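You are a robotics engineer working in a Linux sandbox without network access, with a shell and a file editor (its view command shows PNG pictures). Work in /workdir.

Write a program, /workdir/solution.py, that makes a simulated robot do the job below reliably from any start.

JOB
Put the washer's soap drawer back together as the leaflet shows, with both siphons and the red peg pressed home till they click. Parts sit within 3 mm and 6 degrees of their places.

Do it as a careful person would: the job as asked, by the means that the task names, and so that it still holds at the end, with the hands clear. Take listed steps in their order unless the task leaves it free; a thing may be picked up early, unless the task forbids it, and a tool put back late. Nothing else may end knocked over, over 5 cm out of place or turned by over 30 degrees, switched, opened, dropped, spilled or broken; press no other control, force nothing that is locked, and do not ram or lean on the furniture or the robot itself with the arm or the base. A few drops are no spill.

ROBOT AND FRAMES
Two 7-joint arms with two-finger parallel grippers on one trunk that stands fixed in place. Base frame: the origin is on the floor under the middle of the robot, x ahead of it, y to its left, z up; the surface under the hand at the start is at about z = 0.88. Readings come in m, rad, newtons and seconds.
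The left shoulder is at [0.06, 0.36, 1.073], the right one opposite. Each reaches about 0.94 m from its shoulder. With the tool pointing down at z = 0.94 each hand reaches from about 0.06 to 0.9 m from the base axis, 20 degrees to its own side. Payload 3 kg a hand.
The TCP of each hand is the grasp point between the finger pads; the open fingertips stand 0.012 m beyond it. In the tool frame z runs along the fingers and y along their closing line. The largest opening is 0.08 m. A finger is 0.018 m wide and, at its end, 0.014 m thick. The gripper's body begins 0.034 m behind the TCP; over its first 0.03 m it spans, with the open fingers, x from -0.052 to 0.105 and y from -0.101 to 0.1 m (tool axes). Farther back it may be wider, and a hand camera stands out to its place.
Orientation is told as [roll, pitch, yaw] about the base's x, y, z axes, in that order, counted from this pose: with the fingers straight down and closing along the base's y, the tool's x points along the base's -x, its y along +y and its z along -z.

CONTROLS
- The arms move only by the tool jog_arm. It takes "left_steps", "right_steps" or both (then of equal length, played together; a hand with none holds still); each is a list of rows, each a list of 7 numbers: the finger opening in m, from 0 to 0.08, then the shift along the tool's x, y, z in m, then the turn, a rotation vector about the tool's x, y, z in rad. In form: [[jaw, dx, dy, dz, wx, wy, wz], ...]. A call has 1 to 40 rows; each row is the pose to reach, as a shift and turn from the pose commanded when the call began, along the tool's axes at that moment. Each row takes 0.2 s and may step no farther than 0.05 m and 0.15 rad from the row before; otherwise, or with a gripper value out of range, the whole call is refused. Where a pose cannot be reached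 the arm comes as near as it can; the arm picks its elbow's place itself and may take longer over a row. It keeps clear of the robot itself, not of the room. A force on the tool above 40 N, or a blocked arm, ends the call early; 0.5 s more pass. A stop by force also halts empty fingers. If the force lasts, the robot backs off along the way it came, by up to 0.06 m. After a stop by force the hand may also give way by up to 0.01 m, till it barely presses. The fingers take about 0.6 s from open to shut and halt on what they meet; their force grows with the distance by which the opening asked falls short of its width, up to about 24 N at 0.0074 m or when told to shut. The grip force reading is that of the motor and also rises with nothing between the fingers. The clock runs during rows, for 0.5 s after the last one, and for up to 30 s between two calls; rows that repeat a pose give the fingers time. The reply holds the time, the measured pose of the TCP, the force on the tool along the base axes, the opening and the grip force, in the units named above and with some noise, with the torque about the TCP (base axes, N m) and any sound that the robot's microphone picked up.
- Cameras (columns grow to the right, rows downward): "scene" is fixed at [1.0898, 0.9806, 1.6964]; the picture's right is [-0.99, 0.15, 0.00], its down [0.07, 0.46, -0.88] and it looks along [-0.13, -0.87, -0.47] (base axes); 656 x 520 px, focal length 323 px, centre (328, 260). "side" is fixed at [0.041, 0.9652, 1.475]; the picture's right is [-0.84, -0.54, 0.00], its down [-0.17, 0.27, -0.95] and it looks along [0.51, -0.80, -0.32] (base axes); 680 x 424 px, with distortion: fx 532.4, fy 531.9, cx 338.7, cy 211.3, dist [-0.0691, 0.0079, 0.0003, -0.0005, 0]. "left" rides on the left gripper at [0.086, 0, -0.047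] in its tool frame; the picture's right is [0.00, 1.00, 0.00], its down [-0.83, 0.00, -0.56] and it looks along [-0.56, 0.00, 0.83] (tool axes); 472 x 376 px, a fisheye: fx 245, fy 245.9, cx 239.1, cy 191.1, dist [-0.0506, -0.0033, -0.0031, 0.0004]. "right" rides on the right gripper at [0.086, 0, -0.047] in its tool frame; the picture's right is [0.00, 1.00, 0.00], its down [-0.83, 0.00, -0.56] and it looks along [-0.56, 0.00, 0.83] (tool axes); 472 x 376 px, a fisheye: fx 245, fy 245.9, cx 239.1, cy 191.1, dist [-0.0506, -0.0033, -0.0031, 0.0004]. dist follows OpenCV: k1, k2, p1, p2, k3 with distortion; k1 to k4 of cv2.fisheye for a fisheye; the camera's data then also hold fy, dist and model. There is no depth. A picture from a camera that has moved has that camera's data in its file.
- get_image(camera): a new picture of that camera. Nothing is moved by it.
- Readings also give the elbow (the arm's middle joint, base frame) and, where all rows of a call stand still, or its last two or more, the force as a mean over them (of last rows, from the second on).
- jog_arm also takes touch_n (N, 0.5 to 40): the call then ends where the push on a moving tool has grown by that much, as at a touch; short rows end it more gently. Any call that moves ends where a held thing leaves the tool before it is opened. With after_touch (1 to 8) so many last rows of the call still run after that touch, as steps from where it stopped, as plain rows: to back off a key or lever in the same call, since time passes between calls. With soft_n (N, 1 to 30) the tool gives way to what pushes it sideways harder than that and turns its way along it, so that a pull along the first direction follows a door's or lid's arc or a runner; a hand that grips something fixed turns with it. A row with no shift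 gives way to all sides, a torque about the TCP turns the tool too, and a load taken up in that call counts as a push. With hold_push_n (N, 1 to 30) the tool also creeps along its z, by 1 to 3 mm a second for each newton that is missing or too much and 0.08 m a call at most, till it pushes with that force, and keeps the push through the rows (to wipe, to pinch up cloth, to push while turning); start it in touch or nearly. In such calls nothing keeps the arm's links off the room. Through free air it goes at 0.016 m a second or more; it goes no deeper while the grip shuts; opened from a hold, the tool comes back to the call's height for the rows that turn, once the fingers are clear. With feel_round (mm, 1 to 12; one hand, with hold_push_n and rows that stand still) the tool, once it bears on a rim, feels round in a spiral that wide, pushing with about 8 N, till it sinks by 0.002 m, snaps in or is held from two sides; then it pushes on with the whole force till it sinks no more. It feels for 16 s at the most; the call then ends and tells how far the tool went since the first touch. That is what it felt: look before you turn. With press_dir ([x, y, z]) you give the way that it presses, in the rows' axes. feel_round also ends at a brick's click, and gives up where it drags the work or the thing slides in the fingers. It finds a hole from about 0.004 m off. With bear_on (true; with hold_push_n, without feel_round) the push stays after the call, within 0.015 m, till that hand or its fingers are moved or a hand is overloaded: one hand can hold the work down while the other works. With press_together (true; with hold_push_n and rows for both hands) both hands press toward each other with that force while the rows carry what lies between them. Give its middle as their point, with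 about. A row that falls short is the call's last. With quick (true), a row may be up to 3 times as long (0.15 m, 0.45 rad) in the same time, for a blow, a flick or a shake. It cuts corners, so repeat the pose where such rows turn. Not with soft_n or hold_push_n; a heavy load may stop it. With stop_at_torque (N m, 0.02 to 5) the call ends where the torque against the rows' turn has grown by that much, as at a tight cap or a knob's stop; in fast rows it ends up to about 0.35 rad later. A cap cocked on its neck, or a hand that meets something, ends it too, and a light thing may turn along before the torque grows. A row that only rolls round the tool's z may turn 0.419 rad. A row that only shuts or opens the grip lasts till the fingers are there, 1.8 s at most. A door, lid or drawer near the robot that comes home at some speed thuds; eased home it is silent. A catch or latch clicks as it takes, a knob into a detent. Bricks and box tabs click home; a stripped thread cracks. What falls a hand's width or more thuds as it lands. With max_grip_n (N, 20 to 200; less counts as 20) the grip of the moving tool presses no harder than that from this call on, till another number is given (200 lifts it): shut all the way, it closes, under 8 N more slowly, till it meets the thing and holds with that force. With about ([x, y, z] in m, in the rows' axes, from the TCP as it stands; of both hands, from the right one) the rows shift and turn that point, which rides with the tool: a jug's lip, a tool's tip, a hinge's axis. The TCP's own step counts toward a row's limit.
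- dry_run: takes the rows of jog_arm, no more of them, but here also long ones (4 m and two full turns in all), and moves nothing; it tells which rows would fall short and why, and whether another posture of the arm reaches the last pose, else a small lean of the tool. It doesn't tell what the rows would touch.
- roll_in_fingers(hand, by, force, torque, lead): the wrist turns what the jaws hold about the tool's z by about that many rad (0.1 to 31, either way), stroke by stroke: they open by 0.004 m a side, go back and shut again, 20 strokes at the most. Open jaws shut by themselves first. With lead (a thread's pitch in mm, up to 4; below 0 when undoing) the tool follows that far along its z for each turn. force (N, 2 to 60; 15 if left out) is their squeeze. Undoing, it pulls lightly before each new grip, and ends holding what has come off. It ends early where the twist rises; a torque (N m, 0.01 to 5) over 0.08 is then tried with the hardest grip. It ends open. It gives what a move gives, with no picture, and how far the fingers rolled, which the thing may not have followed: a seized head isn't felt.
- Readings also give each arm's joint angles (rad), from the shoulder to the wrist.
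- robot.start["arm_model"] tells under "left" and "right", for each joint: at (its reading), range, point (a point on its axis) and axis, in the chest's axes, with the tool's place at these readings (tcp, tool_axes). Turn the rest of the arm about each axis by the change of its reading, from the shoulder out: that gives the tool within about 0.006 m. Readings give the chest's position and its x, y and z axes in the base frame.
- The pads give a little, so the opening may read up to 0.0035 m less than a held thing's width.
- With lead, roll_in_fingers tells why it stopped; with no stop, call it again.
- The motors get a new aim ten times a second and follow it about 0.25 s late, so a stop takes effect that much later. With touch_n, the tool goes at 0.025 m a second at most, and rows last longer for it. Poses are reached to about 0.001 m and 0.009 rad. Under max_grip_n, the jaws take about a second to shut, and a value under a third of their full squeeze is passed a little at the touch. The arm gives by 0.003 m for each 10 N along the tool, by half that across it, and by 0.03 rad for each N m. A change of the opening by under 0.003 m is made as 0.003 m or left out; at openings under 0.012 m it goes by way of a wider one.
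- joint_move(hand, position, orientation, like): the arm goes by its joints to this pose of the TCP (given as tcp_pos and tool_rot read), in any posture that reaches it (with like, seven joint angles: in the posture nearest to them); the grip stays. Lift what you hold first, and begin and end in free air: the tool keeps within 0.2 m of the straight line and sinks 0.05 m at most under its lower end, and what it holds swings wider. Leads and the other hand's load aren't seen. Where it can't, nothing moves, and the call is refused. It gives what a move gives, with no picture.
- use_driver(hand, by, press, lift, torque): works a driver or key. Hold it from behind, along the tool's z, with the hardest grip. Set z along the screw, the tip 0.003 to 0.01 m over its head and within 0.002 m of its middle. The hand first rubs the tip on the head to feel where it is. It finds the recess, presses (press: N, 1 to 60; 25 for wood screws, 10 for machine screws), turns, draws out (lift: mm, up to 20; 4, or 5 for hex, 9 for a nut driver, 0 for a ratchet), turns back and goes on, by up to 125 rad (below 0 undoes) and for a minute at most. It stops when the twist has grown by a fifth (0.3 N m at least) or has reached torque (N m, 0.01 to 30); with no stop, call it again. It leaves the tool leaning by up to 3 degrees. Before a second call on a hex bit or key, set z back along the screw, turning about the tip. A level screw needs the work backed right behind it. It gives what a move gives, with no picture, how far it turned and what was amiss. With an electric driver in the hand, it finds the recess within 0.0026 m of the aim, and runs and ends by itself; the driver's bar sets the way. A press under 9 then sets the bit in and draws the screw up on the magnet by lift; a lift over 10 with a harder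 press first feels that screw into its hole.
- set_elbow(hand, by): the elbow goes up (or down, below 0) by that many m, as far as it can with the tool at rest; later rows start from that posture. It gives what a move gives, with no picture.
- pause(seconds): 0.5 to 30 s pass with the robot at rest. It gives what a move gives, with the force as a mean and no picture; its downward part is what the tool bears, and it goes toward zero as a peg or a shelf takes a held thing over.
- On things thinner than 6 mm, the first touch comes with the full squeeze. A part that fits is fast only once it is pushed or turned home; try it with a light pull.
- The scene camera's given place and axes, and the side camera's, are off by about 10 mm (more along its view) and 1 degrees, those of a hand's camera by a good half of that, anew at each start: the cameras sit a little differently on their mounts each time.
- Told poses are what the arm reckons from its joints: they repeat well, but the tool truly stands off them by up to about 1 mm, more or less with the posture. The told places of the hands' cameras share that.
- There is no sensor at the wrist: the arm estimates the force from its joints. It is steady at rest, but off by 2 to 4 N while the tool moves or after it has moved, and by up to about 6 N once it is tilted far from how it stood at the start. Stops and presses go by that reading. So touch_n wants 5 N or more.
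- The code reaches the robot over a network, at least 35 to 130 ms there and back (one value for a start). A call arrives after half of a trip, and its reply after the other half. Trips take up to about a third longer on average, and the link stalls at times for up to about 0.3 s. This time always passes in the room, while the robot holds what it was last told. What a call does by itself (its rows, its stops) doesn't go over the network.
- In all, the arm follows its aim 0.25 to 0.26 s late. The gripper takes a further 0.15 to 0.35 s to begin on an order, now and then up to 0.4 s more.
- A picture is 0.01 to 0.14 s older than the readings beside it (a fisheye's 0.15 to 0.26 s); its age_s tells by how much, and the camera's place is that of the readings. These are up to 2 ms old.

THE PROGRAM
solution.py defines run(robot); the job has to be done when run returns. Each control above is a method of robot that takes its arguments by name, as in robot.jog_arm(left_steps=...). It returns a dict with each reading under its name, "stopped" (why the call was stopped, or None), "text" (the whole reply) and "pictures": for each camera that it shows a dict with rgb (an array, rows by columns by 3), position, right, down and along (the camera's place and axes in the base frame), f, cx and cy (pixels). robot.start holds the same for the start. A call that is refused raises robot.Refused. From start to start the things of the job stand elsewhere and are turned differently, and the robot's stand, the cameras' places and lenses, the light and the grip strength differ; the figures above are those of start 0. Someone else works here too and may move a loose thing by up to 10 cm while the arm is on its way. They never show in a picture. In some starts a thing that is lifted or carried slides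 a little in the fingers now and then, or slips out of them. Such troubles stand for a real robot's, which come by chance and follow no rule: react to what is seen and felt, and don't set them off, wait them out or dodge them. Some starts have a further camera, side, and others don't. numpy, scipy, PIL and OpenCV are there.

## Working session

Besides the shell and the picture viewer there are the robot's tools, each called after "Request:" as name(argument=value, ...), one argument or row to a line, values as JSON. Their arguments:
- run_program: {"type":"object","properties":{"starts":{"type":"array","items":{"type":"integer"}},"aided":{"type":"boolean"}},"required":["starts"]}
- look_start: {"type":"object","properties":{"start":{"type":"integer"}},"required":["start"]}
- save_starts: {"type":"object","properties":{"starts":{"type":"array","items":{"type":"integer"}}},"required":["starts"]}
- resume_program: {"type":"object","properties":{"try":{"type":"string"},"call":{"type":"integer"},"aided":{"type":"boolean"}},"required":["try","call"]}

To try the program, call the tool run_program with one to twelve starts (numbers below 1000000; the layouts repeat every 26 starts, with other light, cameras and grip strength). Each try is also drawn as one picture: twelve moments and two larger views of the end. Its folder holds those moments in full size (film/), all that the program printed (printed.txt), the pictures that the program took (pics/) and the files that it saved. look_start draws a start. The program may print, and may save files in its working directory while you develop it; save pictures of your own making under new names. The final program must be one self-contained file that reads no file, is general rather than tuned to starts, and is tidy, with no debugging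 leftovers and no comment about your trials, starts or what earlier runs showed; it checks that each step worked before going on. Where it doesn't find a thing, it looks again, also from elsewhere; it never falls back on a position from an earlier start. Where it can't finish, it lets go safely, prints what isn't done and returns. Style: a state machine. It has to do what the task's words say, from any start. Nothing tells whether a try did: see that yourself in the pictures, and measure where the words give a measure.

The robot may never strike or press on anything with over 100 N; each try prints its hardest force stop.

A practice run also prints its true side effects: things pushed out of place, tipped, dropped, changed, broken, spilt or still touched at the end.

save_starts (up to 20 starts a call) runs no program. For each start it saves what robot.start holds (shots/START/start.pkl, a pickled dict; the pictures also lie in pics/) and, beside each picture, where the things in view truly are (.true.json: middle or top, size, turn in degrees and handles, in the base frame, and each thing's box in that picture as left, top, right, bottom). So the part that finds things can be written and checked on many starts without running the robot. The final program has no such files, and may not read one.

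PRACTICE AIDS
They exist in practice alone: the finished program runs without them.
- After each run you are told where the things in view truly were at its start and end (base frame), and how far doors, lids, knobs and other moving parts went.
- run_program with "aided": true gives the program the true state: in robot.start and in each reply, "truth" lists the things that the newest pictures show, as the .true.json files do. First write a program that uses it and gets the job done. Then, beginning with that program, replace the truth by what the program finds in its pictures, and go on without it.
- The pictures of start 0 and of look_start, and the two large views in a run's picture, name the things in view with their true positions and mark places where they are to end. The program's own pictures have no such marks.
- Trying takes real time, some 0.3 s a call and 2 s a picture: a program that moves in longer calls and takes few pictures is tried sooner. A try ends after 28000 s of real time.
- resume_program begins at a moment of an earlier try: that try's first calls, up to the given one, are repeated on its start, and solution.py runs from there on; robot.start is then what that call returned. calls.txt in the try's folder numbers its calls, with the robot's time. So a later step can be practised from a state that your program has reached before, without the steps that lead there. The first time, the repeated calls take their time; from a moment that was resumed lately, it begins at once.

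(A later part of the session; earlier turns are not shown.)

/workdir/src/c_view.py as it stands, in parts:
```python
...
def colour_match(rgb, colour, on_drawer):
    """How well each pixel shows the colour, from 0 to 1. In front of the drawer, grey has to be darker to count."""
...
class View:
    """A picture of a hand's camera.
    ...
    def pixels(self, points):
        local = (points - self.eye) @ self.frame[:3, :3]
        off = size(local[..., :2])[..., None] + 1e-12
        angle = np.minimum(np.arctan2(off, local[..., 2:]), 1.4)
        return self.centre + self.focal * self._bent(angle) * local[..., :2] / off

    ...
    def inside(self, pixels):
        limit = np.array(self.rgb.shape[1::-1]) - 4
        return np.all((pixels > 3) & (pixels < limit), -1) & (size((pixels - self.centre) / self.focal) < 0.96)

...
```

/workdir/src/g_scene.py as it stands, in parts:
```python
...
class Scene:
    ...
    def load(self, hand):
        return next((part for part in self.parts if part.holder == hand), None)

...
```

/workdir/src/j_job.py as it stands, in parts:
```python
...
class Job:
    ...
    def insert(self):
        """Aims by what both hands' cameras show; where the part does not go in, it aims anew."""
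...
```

View /workdir/runs/023_start101/film.png

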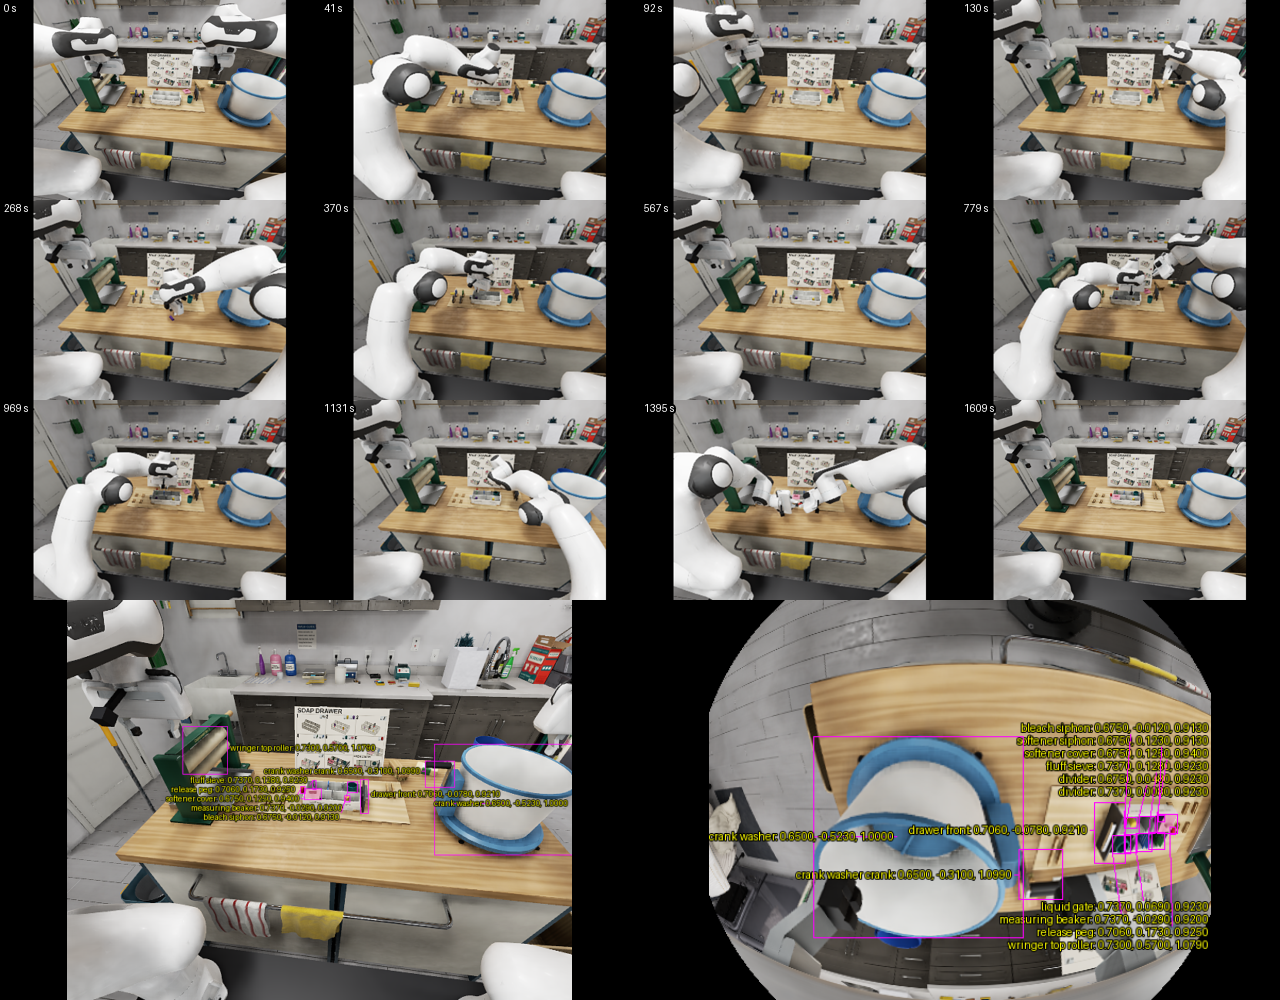

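Request:
run_program(
  starts=[108,109,110,111,112,113,114,115],
  aided=false,
)

```text
start 108: the program ran to its end; ended at 1632 s after 957 calls; force stops 0; side effects: none; picture: runs/024_start108/film.png
truly, at the start (base frame, m): divider middle [0.655, 0.21, 0.919], turned -90.0 degrees; divider middle [0.655, 0.15, 0.919], turned -90.0 degrees; liquid gate middle [0.735, 0.21, 0.919], turned -90.0 degrees; fluff sieve middle [0.735, 0.15, 0.919], turned -90.0 degrees; softener cover middle [0.815, -0.155, 0.902], turned -90.0 degrees; measuring beaker middle [0.84, -0.255, 0.916], turned -66.0 degrees; drawer front middle [0.783, -0.382, 0.893], turned -91.0 degrees; softener siphon middle [0.762, 0.242, 0.898], turned -4.0 degrees; bleach siphon middle [0.777, 0.311, 0.889], turned 121.0 degrees; release peg middle [0.82, 0.04, 0.906], turned -90.0 degrees; crank washer crank middle [0.65, -0.41, 1.099], turned to -0.0 degrees (shut 0.0, open 360.0); dispenser body middle [0.705, -0.042, 0.912], turned -90.0 degrees; wringer top roller middle [0.73, 0.47, 1.079], turned to -0.0 degrees (shut 0.0, open 360.0); drawer board middle [0.73, -0.05, 0.891], turned -90.0 degrees; wringer crank middle [0.746, 0.47, 1.025], turned to 0.0 degrees (shut 0.0, open 360.0); drawer leaflet middle [0.97, -0.05, 1.023], turned -90.0 degrees
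truly, at the end (base frame, m): divider middle [0.737, -0.091, 0.923], turned 89.0 degrees; divider middle [0.676, -0.05, 0.923], turned -90.0 degrees; liquid gate middle [0.737, -0.031, 0.923], turned -90.0 degrees; fluff sieve middle [0.737, 0.03, 0.923], turned 90.0 degrees; softener cover middle [0.675, 0.028, 0.94], turned 90.0 degrees; measuring beaker middle [0.737, -0.128, 0.92], turned -43.0 degrees; drawer front middle [0.706, -0.177, 0.921], turned -90.0 degrees; bleach siphon middle [0.675, -0.11, 0.913], turned -45.0 degrees; release peg middle [0.706, 0.074, 0.925], turned 170.0 degrees; crank washer crank middle [0.65, -0.41, 1.099], turned to -0.0 degrees (shut 0.0, open 360.0); wringer top roller middle [0.73, 0.47, 1.079], turned to -0.0 degrees (shut 0.0, open 360.0); wringer crank middle [0.746, 0.47, 1.025], turned to 0.0 degrees (shut 0.0, open 360.0)
truly, parts that move: crank washer crank turns from 0 (shut) to 360 (open) degrees: -0 at the start, -0 to -0 on the way, -0 at the end; wringer top roller turns from 0 (shut) to 360 (open) degrees: -0 at the start, -0 to -0 on the way, -0 at the end; wringer crank turns from 0 (shut) to 360 (open) degrees: 0 at the start, 0 to 0 on the way, 0 at the end
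softener cover: it does not lie as it seemed to
The drawer is together.

start 109: the program ran to its end; ended at 2847 s after 1509 calls; force stops 0; side effects: dd peg on the floor; picture: runs/024_start109/film.png
truly, at the start (base frame, m): divider middle [0.655, 0.16, 0.919], turned -90.0 degrees; divider middle [0.655, 0.1, 0.919], turned -90.0 degrees; liquid gate middle [0.735, 0.16, 0.919], turned -90.0 degrees; fluff sieve middle [0.735, 0.1, 0.919], turned -90.0 degrees; softener cover middle [0.822, -0.281, 0.902], turned 104.0 degrees; measuring beaker middle [0.812, -0.148, 0.916], turned -133.0 degrees; drawer front middle [0.706, -0.374, 0.921], turned -31.0 degrees; softener siphon middle [0.776, 0.197, 0.898], turned -79.0 degrees; bleach siphon middle [0.82, 0.1, 0.908], turned -90.0 degrees; release peg middle [0.82, -0.01, 0.906], turned -90.0 degrees; crank washer crank middle [0.65, -0.46, 1.099], turned to -0.0 degrees (shut 0.0, open 360.0); wringer top roller middle [0.73, 0.42, 1.079], turned to -0.0 degrees (shut 0.0, open 360.0); wringer crank middle [0.745, 0.42, 1.025], turned to 0.0 degrees (shut 0.0, open 360.0); dispenser body middle [0.705, -0.092, 0.912], turned -90.0 degrees; drawer board middle [0.73, -0.1, 0.891], turned -90.0 degrees
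truly, at the end (base frame, m): divider middle [0.675, -0.099, 0.923], turned -90.0 degrees; divider middle [0.737, -0.139, 0.923], turned -90.0 degrees; liquid gate middle [0.737, -0.079, 0.923], turned -90.0 degrees; fluff sieve middle [0.737, -0.019, 0.923], turned -90.0 degrees; softener cover middle [0.675, -0.022, 0.94], turned -90.0 degrees; measuring beaker middle [0.737, -0.177, 0.92], turned -102.0 degrees; drawer front middle [0.706, -0.227, 0.921], turned -90.0 degrees; softener siphon middle [0.675, -0.025, 0.913], turned -96.0 degrees; bleach siphon middle [0.675, -0.16, 0.913], turned -90.0 degrees; crank washer crank middle [0.65, -0.46, 1.099], turned to -0.0 degrees (shut 0.0, open 360.0); wringer top roller middle [0.73, 0.42, 1.079], turned to -0.0 degrees (shut 0.0, open 360.0); wringer crank middle [0.745, 0.42, 1.025], turned to 0.0 degrees (shut 0.0, open 360.0)
truly, parts that move: crank washer crank turns from 0 (shut) to 360 (open) degrees: -0 at the start, -0 to -0 on the way, -0 at the end; wringer top roller turns from 0 (shut) to 360 (open) degrees: -0 at the start, -0 to -0 on the way, -0 at the end; wringer crank turns from 0 (shut) to 360 (open) degrees: 0 at the start, 0 to 0 on the way, 0 at the end
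softener siphon: the fingers met something on the way in
softener siphon: the left hand did not get through: stopped in row 6 (left hand): the held thing left the tool; the commanded pose is now the measured one
softener siphon: it has slipped out of the fingers
softener siphon: the right arm did not get through: stopped (right hand): the held thing left the tool; the commanded pose is now the measured one
release peg: it does not lie as it seemed to
Not done: release peg

start 110: the program ran to its end; ended at 1465 s after 861 calls; force stops 0; side effects: none; picture: runs/024_start110/film.png
truly, at the start (base frame, m): divider middle [0.605, 0.26, 0.919], turned -90.0 degrees; divider middle [0.605, 0.2, 0.919], turned -90.0 degrees; liquid gate middle [0.685, 0.26, 0.919], turned -90.0 degrees; fluff sieve middle [0.685, 0.2, 0.919], turned -90.0 degrees; softener cover middle [0.779, -0.179, 0.902], turned -16.0 degrees; measuring beaker middle [0.605, -0.215, 0.916], turned -90.0 degrees; drawer front middle [0.682, -0.229, 0.921], turned -23.0 degrees; softener siphon middle [0.65, 0.169, 0.898], turned -118.0 degrees; bleach siphon middle [0.704, 0.162, 0.898], turned -2.0 degrees; release peg middle [0.77, 0.09, 0.906], turned -90.0 degrees; crank washer crank middle [0.6, -0.36, 1.099], turned to -0.0 degrees (shut 0.0, open 360.0); wringer top roller middle [0.68, 0.52, 1.079], turned to -0.0 degrees (shut 0.0, open 360.0); wringer crank middle [0.696, 0.52, 1.025], turned to 0.0 degrees (shut 0.0, open 360.0); dispenser body middle [0.655, 0.008, 0.912], turned -90.0 degrees; drawer board middle [0.68, 0.0, 0.891], turned -90.0 degrees
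truly, at the end (base frame, m): divider middle [0.686, -0.041, 0.923], turned -90.0 degrees; divider middle [0.624, 0.0, 0.923], turned -90.0 degrees; liquid gate middle [0.686, 0.019, 0.923], turned -90.0 degrees; fluff sieve middle [0.687, 0.079, 0.923], turned -90.0 degrees; softener cover middle [0.624, 0.078, 0.94], turned 90.0 degrees; measuring beaker middle [0.686, -0.079, 0.92], turned -63.0 degrees; drawer front middle [0.655, -0.128, 0.921], turned -90.0 degrees; softener siphon middle [0.624, 0.075, 0.913], turned 159.0 degrees; bleach siphon middle [0.623, -0.06, 0.913], turned 82.0 degrees; release peg middle [0.655, 0.124, 0.924], turned -170.0 degrees; crank washer crank middle [0.6, -0.36, 1.099], turned to -0.0 degrees (shut 0.0, open 360.0); wringer top roller middle [0.68, 0.52, 1.079], turned to -0.0 degrees (shut 0.0, open 360.0); wringer crank middle [0.696, 0.52, 1.025], turned to 0.0 degrees (shut 0.0, open 360.0); crank washer middle [0.6, -0.573, 1.0], turned 90.0 degrees; crank washer paddle middle [0.6, -0.58, 0.932], turned to -0.0 degrees (shut 0.0, open 360.0)
truly, parts that move: crank washer crank turns from 0 (shut) to 360 (open) degrees: -0 at the start, -0 to -0 on the way, -0 at the end; wringer top roller turns from 0 (shut) to 360 (open) degrees: -0 at the start, -0 to -0 on the way, -0 at the end; wringer crank turns from 0 (shut) to 360 (open) degrees: 0 at the start, 0 to 0 on the way, 0 at the end; crank washer paddle turns from 0 (shut) to 360 (open) degrees: -0 at the start, -0 to -0 on the way, -0 at the end
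The drawer is together.

start 111: the program ran to its end; ended at 1620 s after 922 calls; force stops 0; side effects: none; picture: runs/024_start111/film.png
truly, at the start (base frame, m): divider middle [0.655, 0.21, 0.919], turned -90.0 degrees; divider middle [0.655, 0.15, 0.919], turned -90.0 degrees; liquid gate middle [0.735, 0.21, 0.919], turned -90.0 degrees; fluff sieve middle [0.735, 0.15, 0.919], turned -90.0 degrees; softener cover middle [0.817, -0.094, 0.902], turned 177.0 degrees; measuring beaker middle [0.655, -0.265, 0.916], turned -90.0 degrees; drawer front middle [0.716, -0.286, 0.921], turned 168.0 degrees; softener siphon middle [0.713, 0.117, 0.898], turned 95.0 degrees; bleach siphon middle [0.73, 0.245, 0.898], turned -175.0 degrees; release peg middle [0.82, 0.04, 0.906], turned -90.0 degrees; wringer top roller middle [0.73, 0.47, 1.079], turned to -0.0 degrees (shut 0.0, open 360.0); crank washer crank middle [0.65, -0.41, 1.099], turned to -0.0 degrees (shut 0.0, open 360.0); wringer crank middle [0.746, 0.47, 1.025], turned to 0.0 degrees (shut 0.0, open 360.0); dispenser body middle [0.705, -0.042, 0.912], turned -90.0 degrees; drawer board middle [0.73, -0.05, 0.891], turned -90.0 degrees
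truly, at the end (base frame, m): divider middle [0.736, -0.089, 0.923], turned 90.0 degrees; divider middle [0.675, -0.05, 0.923], turned -90.0 degrees; liquid gate middle [0.737, -0.029, 0.923], turned -89.0 degrees; fluff sieve middle [0.737, 0.031, 0.923], turned 90.0 degrees; softener cover middle [0.675, 0.027, 0.94], turned 90.0 degrees; measuring beaker middle [0.736, -0.127, 0.92], turned -121.0 degrees; drawer front middle [0.706, -0.177, 0.921], turned -90.0 degrees; bleach siphon middle [0.675, -0.109, 0.913], turned -156.0 degrees; release peg middle [0.706, 0.076, 0.925], turned 134.0 degrees; crank washer crank middle [0.65, -0.41, 1.099], turned to -0.0 degrees (shut 0.0, open 360.0); wringer top roller middle [0.73, 0.47, 1.079], turned to -0.0 degrees (shut 0.0, open 360.0); wringer crank middle [0.746, 0.47, 1.025], turned to 0.0 degrees (shut 0.0, open 360.0)
truly, parts that move: wringer top roller turns from 0 (shut) to 360 (open) degrees: -0 at the start, -0 to -0 on the way, -0 at the end; crank washer crank turns from 0 (shut) to 360 (open) degrees: -0 at the start, -0 to -0 on the way, -0 at the end; wringer crank turns from 0 (shut) to 360 (open) degrees: 0 at the start, 0 to 0 on the way, 0 at the end; island cupboard drawer slides from 0 (shut) to 420 (open) mm: 0 at the start, 0 to 0 on the way, 0 at the end; drawer unit top drawer slides from 0 (shut) to 420 (open) mm: 0 at the start, 0 to 0 on the way, 0 at the end
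bleach siphon: it does not lie as it seemed to
The drawer is together.

start 112: the program ran to its end; ended at 1450 s after 842 calls; force stops 0; side effects: none; picture: runs/024_start112/film.png
truly, at the start (base frame, m): divider middle [0.605, 0.26, 0.919], turned -90.0 degrees; divider middle [0.605, 0.2, 0.919], turned -90.0 degrees; liquid gate middle [0.685, 0.26, 0.919], turned -90.0 degrees; fluff sieve middle [0.685, 0.2, 0.919], turned -90.0 degrees; softener cover middle [0.765, -0.105, 0.902], turned -90.0 degrees; measuring beaker middle [0.793, -0.204, 0.916], turned 177.0 degrees; drawer front middle [0.692, -0.269, 0.921], turned 85.0 degrees; softener siphon middle [0.744, 0.038, 0.898], turned 164.0 degrees; bleach siphon middle [0.845, 0.032, 0.889], turned -166.0 degrees; release peg middle [0.77, 0.09, 0.906], turned -90.0 degrees; crank washer crank middle [0.6, -0.36, 1.099], turned to -0.0 degrees (shut 0.0, open 360.0); wringer top roller middle [0.68, 0.52, 1.079], turned to -0.0 degrees (shut 0.0, open 360.0); wringer crank middle [0.696, 0.52, 1.025], turned to 0.0 degrees (shut 0.0, open 360.0); dispenser body middle [0.655, 0.008, 0.912], turned -90.0 degrees; drawer board middle [0.68, 0.0, 0.891], turned -90.0 degrees; scrubbing brush middle [0.9, -0.3, 0.9], turned -165.0 degrees
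truly, at the end (base frame, m): divider middle [0.687, -0.04, 0.923], turned -90.0 degrees; divider middle [0.625, 0.0, 0.923], turned -90.0 degrees; liquid gate middle [0.687, 0.02, 0.923], turned -90.0 degrees; fluff sieve middle [0.686, 0.08, 0.923], turned -90.0 degrees; softener cover middle [0.626, 0.077, 0.94], turned -90.0 degrees; measuring beaker middle [0.686, -0.078, 0.92], turned 170.0 degrees; drawer front middle [0.656, -0.127, 0.921], turned -90.0 degrees; softener siphon middle [0.625, 0.075, 0.913], turned 63.0 degrees; bleach siphon middle [0.624, -0.06, 0.913], turned -58.0 degrees; release peg middle [0.656, 0.125, 0.924], turned 135.0 degrees; crank washer crank middle [0.6, -0.36, 1.099], turned to -0.0 degrees (shut 0.0, open 360.0); wringer top roller middle [0.68, 0.52, 1.079], turned to -0.0 degrees (shut 0.0, open 360.0); wringer crank middle [0.696, 0.52, 1.025], turned to 0.0 degrees (shut 0.0, open 360.0); crank washer middle [0.6, -0.573, 1.0], turned 90.0 degrees; crank washer paddle middle [0.6, -0.58, 0.932], turned to -0.0 degrees (shut 0.0, open 360.0)
truly, parts that move: crank washer crank turns from 0 (shut) to 360 (open) degrees: -0 at the start, -0 to -0 on the way, -0 at the end; wringer top roller turns from 0 (shut) to 360 (open) degrees: -0 at the start, -0 to -0 on the way, -0 at the end; wringer crank turns from 0 (shut) to 360 (open) degrees: 0 at the start, 0 to 0 on the way, 0 at the end; crank washer paddle turns from 0 (shut) to 360 (open) degrees: -0 at the start, -0 to -0 on the way, -0 at the end
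The drawer is together.

start 113: the program ran to its end; ended at 1573 s after 907 calls; force stops 0; side effects: none; picture: runs/024_start113/film.png
truly, at the start (base frame, m): divider middle [0.605, 0.26, 0.919], turned -90.0 degrees; divider middle [0.605, 0.2, 0.919], turned -90.0 degrees; liquid gate middle [0.685, 0.26, 0.919], turned -90.0 degrees; fluff sieve middle [0.685, 0.2, 0.919], turned -90.0 degrees; softener cover middle [0.774, -0.037, 0.902], turned -78.0 degrees; measuring beaker middle [0.707, -0.166, 0.916], turned -158.0 degrees; drawer front middle [0.677, -0.346, 0.893], turned -106.0 degrees; softener siphon middle [0.659, 0.166, 0.898], turned -167.0 degrees; bleach siphon middle [0.775, 0.028, 0.898], turned -143.0 degrees; release peg middle [0.77, 0.09, 0.906], turned -90.0 degrees; crank washer crank middle [0.6, -0.36, 1.099], turned to -0.0 degrees (shut 0.0, open 360.0); wringer top roller middle [0.68, 0.52, 1.079], turned to -0.0 degrees (shut 0.0, open 360.0); dispenser body middle [0.655, 0.008, 0.912], turned -90.0 degrees; wringer crank middle [0.696, 0.52, 1.025], turned to 0.0 degrees (shut 0.0, open 360.0); crank washer middle [0.6, -0.573, 1.0], turned 90.0 degrees; drawer board middle [0.68, 0.0, 0.891], turned -90.0 degrees
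truly, at the end (base frame, m): divider middle [0.686, -0.039, 0.923], turned -90.0 degrees; divider middle [0.625, 0.001, 0.923], turned -90.0 degrees; liquid gate middle [0.687, 0.021, 0.923], turned 90.0 degrees; fluff sieve middle [0.686, 0.081, 0.923], turned -90.0 degrees; softener cover middle [0.625, 0.078, 0.94], turned -90.0 degrees; measuring beaker middle [0.686, -0.077, 0.92], turned -134.0 degrees; drawer front middle [0.656, -0.126, 0.921], turned -90.0 degrees; softener siphon middle [0.624, 0.076, 0.913], turned 151.0 degrees; bleach siphon middle [0.624, -0.059, 0.913], turned -152.0 degrees; release peg middle [0.655, 0.126, 0.925], turned -146.0 degrees; crank washer crank middle [0.6, -0.36, 1.099], turned to -0.0 degrees (shut 0.0, open 360.0); wringer top roller middle [0.68, 0.52, 1.079], turned to -0.0 degrees (shut 0.0, open 360.0); wringer crank middle [0.696, 0.52, 1.025], turned to 0.0 degrees (shut 0.0, open 360.0); crank washer middle [0.6, -0.573, 1.0], turned 90.0 degrees; crank washer paddle middle [0.6, -0.58, 0.932], turned to -0.0 degrees (shut 0.0, open 360.0)
truly, parts that move: crank washer crank turns from 0 (shut) to 360 (open) degrees: -0 at the start, -0 to -0 on the way, -0 at the end; wringer top roller turns from 0 (shut) to 360 (open) degrees: -0 at the start, -0 to -0 on the way, -0 at the end; wringer crank turns from 0 (shut) to 360 (open) degrees: 0 at the start, 0 to 0 on the way, 0 at the end; island cupboard drawer slides from 0 (shut) to 420 (open) mm: 0 at the start, 0 to 0 on the way, 0 at the end; crank washer paddle turns from 0 (shut) to 360 (open) degrees: -0 at the start, -0 to -0 on the way, -0 at the end
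liquid gate: the left arm did not get through: stopped (left hand): the held thing left the tool; the commanded pose is now the measured one
drawer front: the right hand did not get through: stopped in row 6 (right hand): the held thing left the tool; the commanded pose is now the measured one
drawer front: it has slipped out of the fingers
The drawer is together.

start 114: the program ran to its end; ended at 1669 s after 938 calls; force stops 0; side effects: none; picture: runs/024_start114/film.png
truly, at the start (base frame, m): divider middle [0.655, 0.21, 0.919], turned -90.0 degrees; divider middle [0.655, 0.15, 0.919], turned -90.0 degrees; liquid gate middle [0.735, 0.21, 0.919], turned -90.0 degrees; fluff sieve middle [0.735, 0.15, 0.919], turned -90.0 degrees; softener cover middle [0.734, -0.244, 0.902], turned 171.0 degrees; measuring beaker middle [0.541, -0.055, 0.9], turned 84.0 degrees; drawer front middle [0.719, -0.341, 0.921], turned -87.0 degrees; softener siphon middle [0.676, 0.237, 0.898], turned 162.0 degrees; bleach siphon middle [0.863, -0.053, 0.898], turned 37.0 degrees; release peg middle [0.82, 0.04, 0.906], turned -90.0 degrees; crank washer crank middle [0.65, -0.41, 1.099], turned to -0.0 degrees (shut 0.0, open 360.0); wringer top roller middle [0.73, 0.47, 1.079], turned to -0.0 degrees (shut 0.0, open 360.0); wringer crank middle [0.746, 0.47, 1.025], turned to 0.0 degrees (shut 0.0, open 360.0); dispenser body middle [0.705, -0.042, 0.912], turned -90.0 degrees; drawer board middle [0.73, -0.05, 0.891], turned -90.0 degrees
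truly, at the end (base frame, m): divider middle [0.676, -0.05, 0.923], turned -90.0 degrees; divider middle [0.737, -0.089, 0.923], turned -90.0 degrees; liquid gate middle [0.737, -0.029, 0.923], turned 90.0 degrees; fluff sieve middle [0.737, 0.03, 0.923], turned -90.0 degrees; softener cover middle [0.675, 0.028, 0.94], turned -90.0 degrees; measuring beaker middle [0.737, -0.127, 0.92], turned 74.0 degrees; drawer front middle [0.706, -0.177, 0.921], turned -90.0 degrees; softener siphon middle [0.675, 0.025, 0.913], turned -157.0 degrees; bleach siphon middle [0.675, -0.11, 0.913], turned 1.0 degrees; release peg middle [0.706, 0.075, 0.925], turned 128.0 degrees; crank washer crank middle [0.65, -0.41, 1.099], turned to -0.0 degrees (shut 0.0, open 360.0); wringer top roller middle [0.73, 0.47, 1.079], turned to -0.0 degrees (shut 0.0, open 360.0); wringer crank middle [0.746, 0.47, 1.025], turned to 0.0 degrees (shut 0.0, open 360.0)
truly, parts that move: crank washer crank turns from 0 (shut) to 360 (open) degrees: -0 at the start, -0 to -0 on the way, -0 at the end; wringer top roller turns from 0 (shut) to 360 (open) degrees: -0 at the start, -0 to -0 on the way, -0 at the end; wringer crank turns from 0 (shut) to 360 (open) degrees: 0 at the start, 0 to 0 on the way, 0 at the end
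release peg: the left arm did not get through: stopped (left hand): the held thing left the tool; the commanded pose is now the measured one
The drawer is together.

start 115: the program ran to its end; ended at 1608 s after 877 calls; force stops 0; side effects: none; picture: runs/024_start115/film.png
truly, at the start (base frame, m): divider middle [0.605, 0.11, 0.919], turned -90.0 degrees; divider middle [0.605, 0.05, 0.919], turned -90.0 degrees; liquid gate middle [0.685, 0.11, 0.919], turned -90.0 degrees; fluff sieve middle [0.685, 0.05, 0.919], turned -90.0 degrees; softener cover middle [0.765, -0.255, 0.902], turned -90.0 degrees; measuring beaker middle [0.699, -0.437, 0.916], turned 149.0 degrees; drawer front middle [0.725, -0.357, 0.921], turned 77.0 degrees; softener siphon middle [0.77, 0.11, 0.908], turned -90.0 degrees; bleach siphon middle [0.761, -0.129, 0.898], turned 3.0 degrees; release peg middle [0.77, -0.06, 0.906], turned -90.0 degrees; crank washer crank middle [0.6, -0.51, 1.099], turned to -0.0 degrees (shut 0.0, open 360.0); wringer top roller middle [0.68, 0.37, 1.079], turned to -0.0 degrees (shut 0.0, open 360.0); wringer crank middle [0.695, 0.37, 1.025], turned to 0.0 degrees (shut 0.0, open 360.0); dispenser body middle [0.655, -0.142, 0.912], turned -90.0 degrees; drawer board middle [0.68, -0.15, 0.891], turned -90.0 degrees
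truly, at the end (base frame, m): divider middle [0.688, -0.19, 0.923], turned -90.0 degrees; divider middle [0.626, -0.15, 0.923], turned -90.0 degrees; liquid gate middle [0.687, -0.13, 0.923], turned -90.0 degrees; fluff sieve middle [0.687, -0.069, 0.923], turned -90.0 degrees; softener cover middle [0.626, -0.072, 0.94], turned 90.0 degrees; measuring beaker middle [0.687, -0.228, 0.92], turned 168.0 degrees; drawer front middle [0.657, -0.277, 0.921], turned -90.0 degrees; softener siphon middle [0.625, -0.075, 0.913], turned -100.0 degrees; bleach siphon middle [0.625, -0.21, 0.913], turned -19.0 degrees; release peg middle [0.656, -0.025, 0.924], turned 11.0 degrees; crank washer crank middle [0.6, -0.51, 1.099], turned to -0.0 degrees (shut 0.0, open 360.0); wringer top roller middle [0.68, 0.37, 1.079], turned to -0.0 degrees (shut 0.0, open 360.0); wringer crank middle [0.695, 0.37, 1.025], turned to 0.0 degrees (shut 0.0, open 360.0)
truly, parts that move: crank washer crank turns from 0 (shut) to 360 (open) degrees: -0 at the start, -0 to -0 on the way, -0 at the end; wringer top roller turns from 0 (shut) to 360 (open) degrees: -0 at the start, -0 to -0 on the way, -0 at the end; wringer crank turns from 0 (shut) to 360 (open) degrees: 0 at the start, 0 to 0 on the way, 0 at the end
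softener cover: it does not lie as it seemed to
drawer front: the right arm did not get through: stopped (right hand): the held thing left the tool; the commanded pose is now the measured one
drawer front: it does not lie as it seemed to
The drawer is together.
```

```bash
cd /workdir && md5sum solution.py runs/024_start109/solution.py && cp solution.py solution_v1.py && cp -r src src_v1 && cat runs/024_start109/printed.txt && ls runs/024_start109/pics | wc -l && ls runs/024_start109/pics | head -8 && ls runs/024_start109/film && cat runs/024_start109/pics/$(ls runs/024_start109/pics | grep json | sed -n 20p) | head -c 900
```

```text
988da1923909e0fa4820eb6d443aad9b  solution.py
988da1923909e0fa4820eb6d443aad9b  runs/024_start109/solution.py
softener siphon: the fingers met something on the way in
softener siphon: the left hand did not get through: stopped in row 6 (left hand): the held thing left the tool; the commanded pose is now the measured one
softener siphon: it has slipped out of the fingers
softener siphon: the right arm did not get through: stopped (right hand): the held thing left the tool; the commanded pose is now the measured one
release peg: it does not lie as it seemed to
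Not done: release peg
622
000_left.json
000_left.png
000_right.json
000_right.png
000_scene.json
000_scene.png
000_side.json
000_side.png
00_0s.png
01_58s.png
02_112s.png
03_272s.png
04_437s.png
05_680s.png
06_932s.png
07_1153s.png
08_1433s.png
09_1961s.png
10_2414s.png
11_2847s.png
{"position": [0.6904, -0.333, 1.1331], "right": [-0.9684, 0.2364, -0.0793], "down": [0.1961, 0.9185, 0.3434], "along": [0.154, 0.317, -0.9358], "f": 245.0, "cx": 239.1, "cy": 191.1, "fy": 245.9, "dist": [-0.0506, -0.0033, -0.0031, 0.0004], "model": "fisheye", "age_s": 0.154}
```

View /workdir/runs/024_start109/film.png

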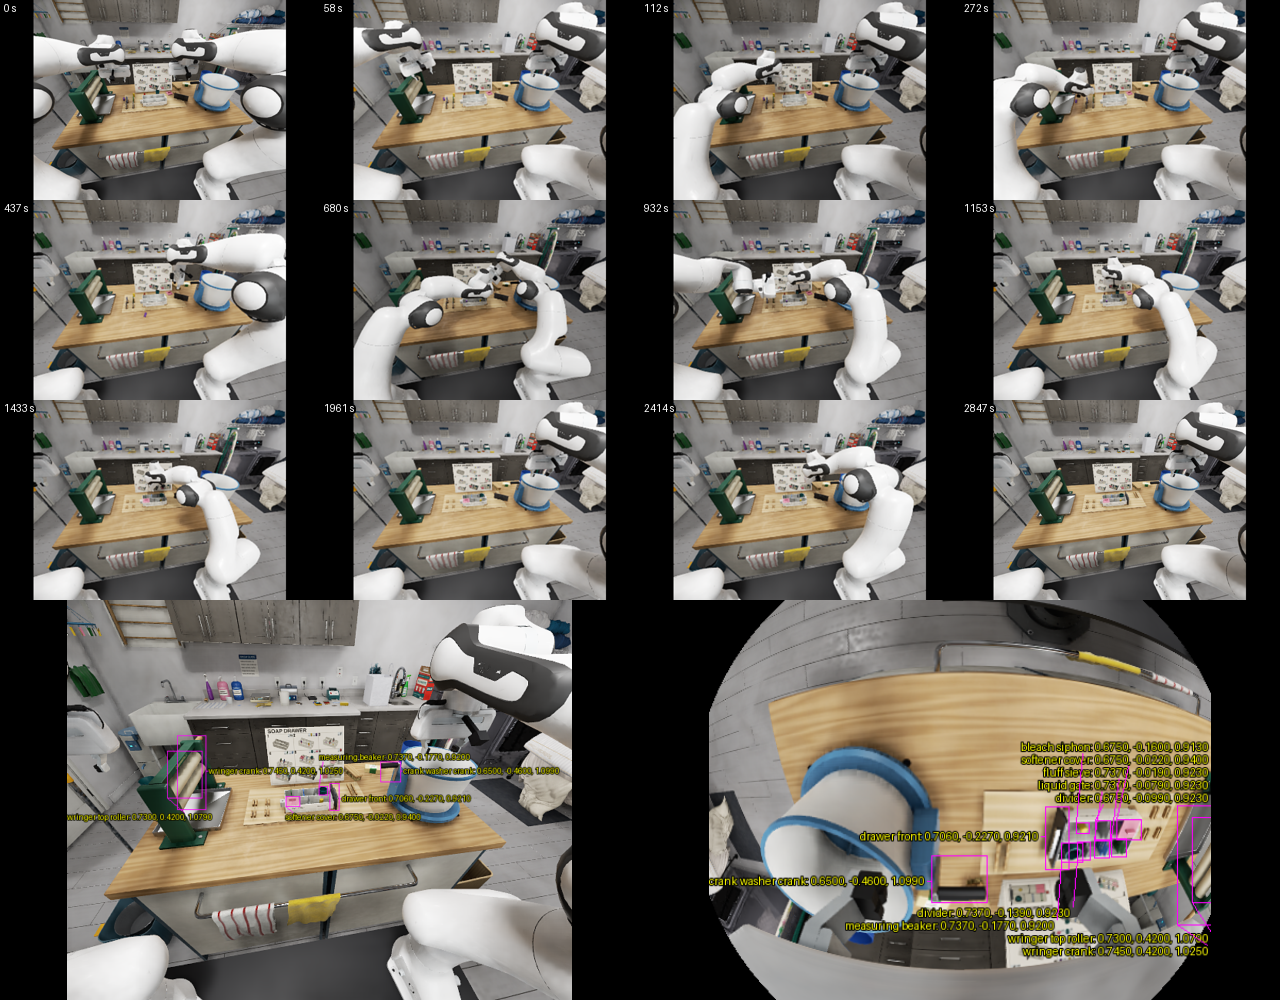

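```bash
cd /workdir && cat > dev/t_peg.py <<'EOF'
import sys,glob,json,os,numpy as np,cv2
sys.path.insert(0,'/workdir')
import solution_v1 as S
run=sys.argv[1]; P=np.array(list(map(float,sys.argv[2].split(','))))
times={}
for l in open(f'/workdir/runs/{run}/calls.txt'):
    w=l.split(); times[int(w[0])]=(float(w[1]),w[3])
for f in sorted(glob.glob(f'/workdir/runs/{run}/pics/*.png'),key=lambda f:int(os.path.basename(f).split('_')[0])):
    n,c=os.path.basename(f)[:-4].split('_')
    if c not in('left','right'): continue
    d=json.load(open(f[:-4]+'.json')); d['rgb']=cv2.imread(f)[...,::-1]
    v=S.View(d,c); p=v.pixels(P)
    if not v.inside(p): continue
    m=S.colour_match(v.smooth,'red',False)
    r=int(245*0.03/np.linalg.norm(v.eye-P))+4
    x,y=map(int,p); sub=m[max(y-r,0):y+r,max(x-r,0):x+r]
    print(n,c,round(float(np.linalg.norm(v.eye-P)),2),int((sub>0.6).sum()),end=' | ')
EOF
python dev/t_peg.py 024_start109 0.82,-0.01,0.906; echo; ls runs/024_start109/pics | grep png | tail -5; grep -c get_image runs/024_start109/calls.txt
```

```text
000 left 0.46 82 | 000 right 0.56 54 | 007 left 0.58 45 | 012 right 0.56 49 | 022 left 0.31 198 | 026 left 0.31 215 | 031 left 0.34 171 | 036 left 0.3 6 | 044 right 0.28 188 | 048 right 0.33 164 | 052 right 0.31 188 | 055 right 0.27 180 | 060 right 0.26 213 | 068 left 0.31 192 | 073 left 0.31 230 | 077 left 0.22 306 | 084 right 0.42 114 | 091 right 0.42 111 | 100 left 0.27 316 | 105 left 0.26 328 | 115 left 0.28 288 | 118 left 0.27 349 | 129 left 0.22 480 | 134 left 0.22 463 | 152 left 0.26 294 | 161 left 0.27 335 | 170 left 0.36 40 | 238 left 0.42 15 | 256 right 0.39 0 | 265 left 0.39 0 | 276 left 0.39 0 | 309 right 0.26 173 | 311 left 0.24 410 | 314 right 0.25 51 | 316 left 0.24 409 | 331 right 0.26 218 | 355 left 0.19 558 | 366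 left 0.18 689 | 369 left 0.16 958 | 378 left 0.19 623 | 383 left 0.23 374 | 435 left 0.34 207 | 440 left 0.33 223 | 443 left 0.32 223 | 452 left 0.33 214 | 456 left 0.33 240 | 458 right 0.22 399 | 467 left 0.29 202 | 469 right 0.33 169 | 472 left 0.28 137 | 475 right 0.33 167 | 491 right 0.3 219 | 509 left 0.32 20 | 518 right 0.29 140 | 522 right 0.28 2 | 530 right 0.3 130 | 537 right 0.26 295 | 542 right 0.24 304 | 561 right 0.29 244 | 570 left 0.24 386 | 574 left 0.19 530 | 581 left 0.24 424 | 584 left 0.22 515 | 592 left 0.24 415 | 597 left 0.23 45 | 599 right 0.29 241 | 602 left 0.21 3 | 604 right 0.29 243 | 618 right 0.22 292 | 622 right 0.22 393 | 634 left 0.27 333 | 640 left 0.22 409 | 652 left 0.23 391 | 658 left 0.19 418 | 660 right 0.35 142 | 663 left 0.16 611 | 665 right 0.35 144 | 677 right 0.26 285 | 681 right 0.19 390 | 686 right 0.26 318 | 694 right 0.24 55 | 697 right 0.23 0 | 706 right 0.25 294 | 711 right 0.31 0 | 713 left 0.24 338 | 716 right 0.3 158 | 718 left 0.24 328 | 734 right 0.32 188 | 746 right 0.33 188 | 770 right 0.23 305 | 772 left 0.38 35 | 775 right 0.2 426 | 777 left 0.38 14 | 794 right 0.25 302 | 802 right 0.14 889 | 808 right 0.13 717 | 813 right 0.14 609 | 816 right 0.12 0 | 822 right 0.13 0 | 826 right 0.14 0 | 829 right 0.2 0 | 833 right 0.14 0 | 841 right 0.14 0 | 844 right 0.12 0 | 864 left 0.42 0 | 872 left 0.34 0 | 877 left 0.28 0 | 888 right 0.41 0 | 898 right 0.31 0 | 902 right 0.25 0 | 907 right 0.22 0 | 911 right 0.41 0 | 919 right 0.27 0 | 923 right 0.2 0 | 934 left 0.53 0 | 938 right 0.58 0 | 949 left 0.4 0 | 959 right 0.5 0 | 970 left 0.3 0 | 974 left 0.3 0 | 977 left 0.36 0 | 989 right 0.49 0 | 995 right 0.24 0 | 998 right 0.32 0 | 1001 right 0.29 0 | 1004 right 0.45 0 | 1011 right 0.24 0 | 1016 right 0.32 0 | 1024 left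 0.53 0 | 1028 right 0.58 0 | 1038 left 0.36 0 | 1042 left 0.33 0 | 1048 right 0.48 0 | 1057 left 0.27 0 | 1060 left 0.37 0 | 1065 left 0.3 0 | 1071 right 0.45 0 | 1082 right 0.26 0 | 1086 right 0.34 0 | 1089 right 0.25 0 | 1096 right 0.45 0 | 1099 right 0.27 0 | 1102 right 0.18 0 | 1111 left 0.53 0 | 1117 right 0.57 0 | 1142 right 0.56 0 | 1148 left 0.3 0 | 1151 left 0.35 0 | 1154 left 0.23 0 | 1159 right 0.42 0 | 1162 right 0.36 0 | 1170 right 0.28 0 | 1175 right 0.33 0 | 1180 right 0.24 0 | 1184 right 0.45 0 | 1192 right 0.27 0 | 1195 right 0.17 0 | 1201 left 0.42 0 | 1204 left 0.47 0 | 1219 left 0.34 0 | 1222 left 0.36 0 | 1240 left 0.31 0 | 1244 left 0.28 0 | 1248 left 0.35 0 | 1258 right 0.48 0 | 1261 right 0.39 0 | 1264 right 0.3 0 | 1267 right 0.26 0 | 1271 right 0.19 0 | 1275 right 0.43 0 | 1282 right 0.28 0 | 1287 right 0.2 0 | 1305 right 0.6 0 | 1310 left 0.32 0 | 1314 left 0.36 0 | 1329 left 0.31 0 | 1333 left 0.24 0 | 1336 left 0.35 0 | 1343 right 0.41 0 | 1352 right 0.49 0 | 1355 right 0.25 0 | 1358 right 0.31 0 | 1362 right 0.28 0 | 1366 right 0.5 0 | 1373 right 0.25 0 | 1377 right 0.24 0 | 1383 left 0.49 0 | 1391 right 0.58 0 | 1402 left 0.38 0 | 1412 right 0.57 0 | 1422 left 0.37 0 | 1425 left 0.25 0 | 1428 left 0.32 0 | 1435 right 0.45 0 | 1442 right 0.39 0 | 1446 right 0.31 0 | 1449 right 0.22 0 | 1453 right 0.26 0 | 1456 right 0.46 0 | 1462 right 0.28 0 | 1466 right 0.22 0 | 1472 left 0.48 0 | 1485 right 0.61 0 | 1492 left 0.38 0 | 1495 left 0.22 0 | 1505 right 0.53 0 | 1508 right 0.5 0 | 1539 left 0.26 0 | 1544 left 0.26 0 | 1567 right 0.39 0 | 1571 right 0.26 0 | 1574 right 0.31 2 | 
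985_right.png
989_right.png
992_right.png
995_right.png
998_right.png
307
```

```bash
cd /workdir && cat > dev/t_sheet.py <<'EOF'
import sys,glob,json,os,numpy as np,cv2
run=sys.argv[1]; ims=[]
for n in sys.argv[2].split(','):
    f=glob.glob(f'/workdir/runs/{run}/pics/{int(n):03d}_*.png')[0]
    im=cv2.imread(f); cv2.putText(im,os.path.basename(f)[:-4],(5,20),0,0.7,(0,255,255),2); ims.append(im)
k=int(sys.argv[3]) if len(sys.argv)>3 else 3
while len(ims)%k: ims.append(ims[0]*0)
cv2.imwrite('/workdir/v/a.png',np.vstack([np.hstack(ims[i:i+k]) for i in range(0,len(ims),k)]))
EOF
ls runs/024_start109/pics | grep png | sort -n | awk -F_ '$1>=790 && $1<=870' | tr '\n' ' '; python dev/t_sheet.py 024_start109 802,808,813,816,822,826,829,833,841; awk '$1>=770 && $1<=850' runs/024_start109/calls.txt | awk '{printf "%s:%s:%s ",$1,$2,$4}'
```

```text
794_right.png 798_right.png 802_right.png 808_right.png 813_right.png 816_right.png 822_right.png 826_right.png 829_right.png 833_right.png 841_right.png 844_right.png 864_left.png 868_left.png 770:1401.4:joint_move 771:1402.5:pause 772:1402.5:get_image 773:1406.1:joint_move 774:1409.0:joint_move 775:1410.1:pause 776:1410.2:get_image 777:1426.6:jog_arm 778:1427.7:pause 779:1432.7:joint_move 780:1436.3:joint_move 781:1437.2:joint_move 782:1438.3:pause 783:1438.4:get_image 784:1440.8:jog_arm 785:1441.9:pause 786:1442.0:get_image 787:1443.2:jog_arm 788:1445.6:jog_arm 789:1447.4:jog_arm 790:1448.5:pause 791:1450.2:jog_arm 792:1452.0:jog_arm 793:1462.3:joint_move 794:1464.1:joint_move 795:1467.0:joint_move 796:1468.8:jog_arm 797:1470.0:jog_arm 798:1471.1:pause 799:1474.2:jog_arm 800:1477.2:joint_move 801:1478.8:jog_arm 802:1479.9:pause 803:1485.2:joint_move 804:1487.5:joint_move 805:1488.5:pause 806:1488.6:get_image 807:1493.6:joint_move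 808:1496.8:joint_move 809:1497.9:pause 810:1498.0:get_image 811:1502.0:joint_move 812:1504.7:joint_move 813:1505.8:pause 814:1505.9:get_image 815:1509.5:joint_move 816:1512.5:joint_move 817:1513.5:pause 818:1513.6:get_image 819:1515.9:joint_move 820:1517.0:pause 821:1517.1:get_image 822:1520.1:joint_move 823:1523.0:joint_move 824:1524.9:jog_arm 825:1526.0:pause 826:1528.5:joint_move 827:1530.6:joint_move 828:1531.7:pause 829:1531.7:get_image 830:1535.0:joint_move 831:1536.1:pause 832:1536.2:get_image 833:1538.5:joint_move 834:1540.1:joint_move 835:1541.2:pause 836:1541.3:get_image 837:1545.8:joint_move 838:1546.9:pause 839:1547.0:get_image 840:1550.6:joint_move 841:1553.5:joint_move 842:1554.6:pause 843:1554.7:get_image 844:1558.5:joint_move 845:1561.6:joint_move 846:1564.7:joint_move 847:1565.7:pause 848:1565.8:get_image 849:1571.2:joint_move 850:1573.6:joint_move 
```

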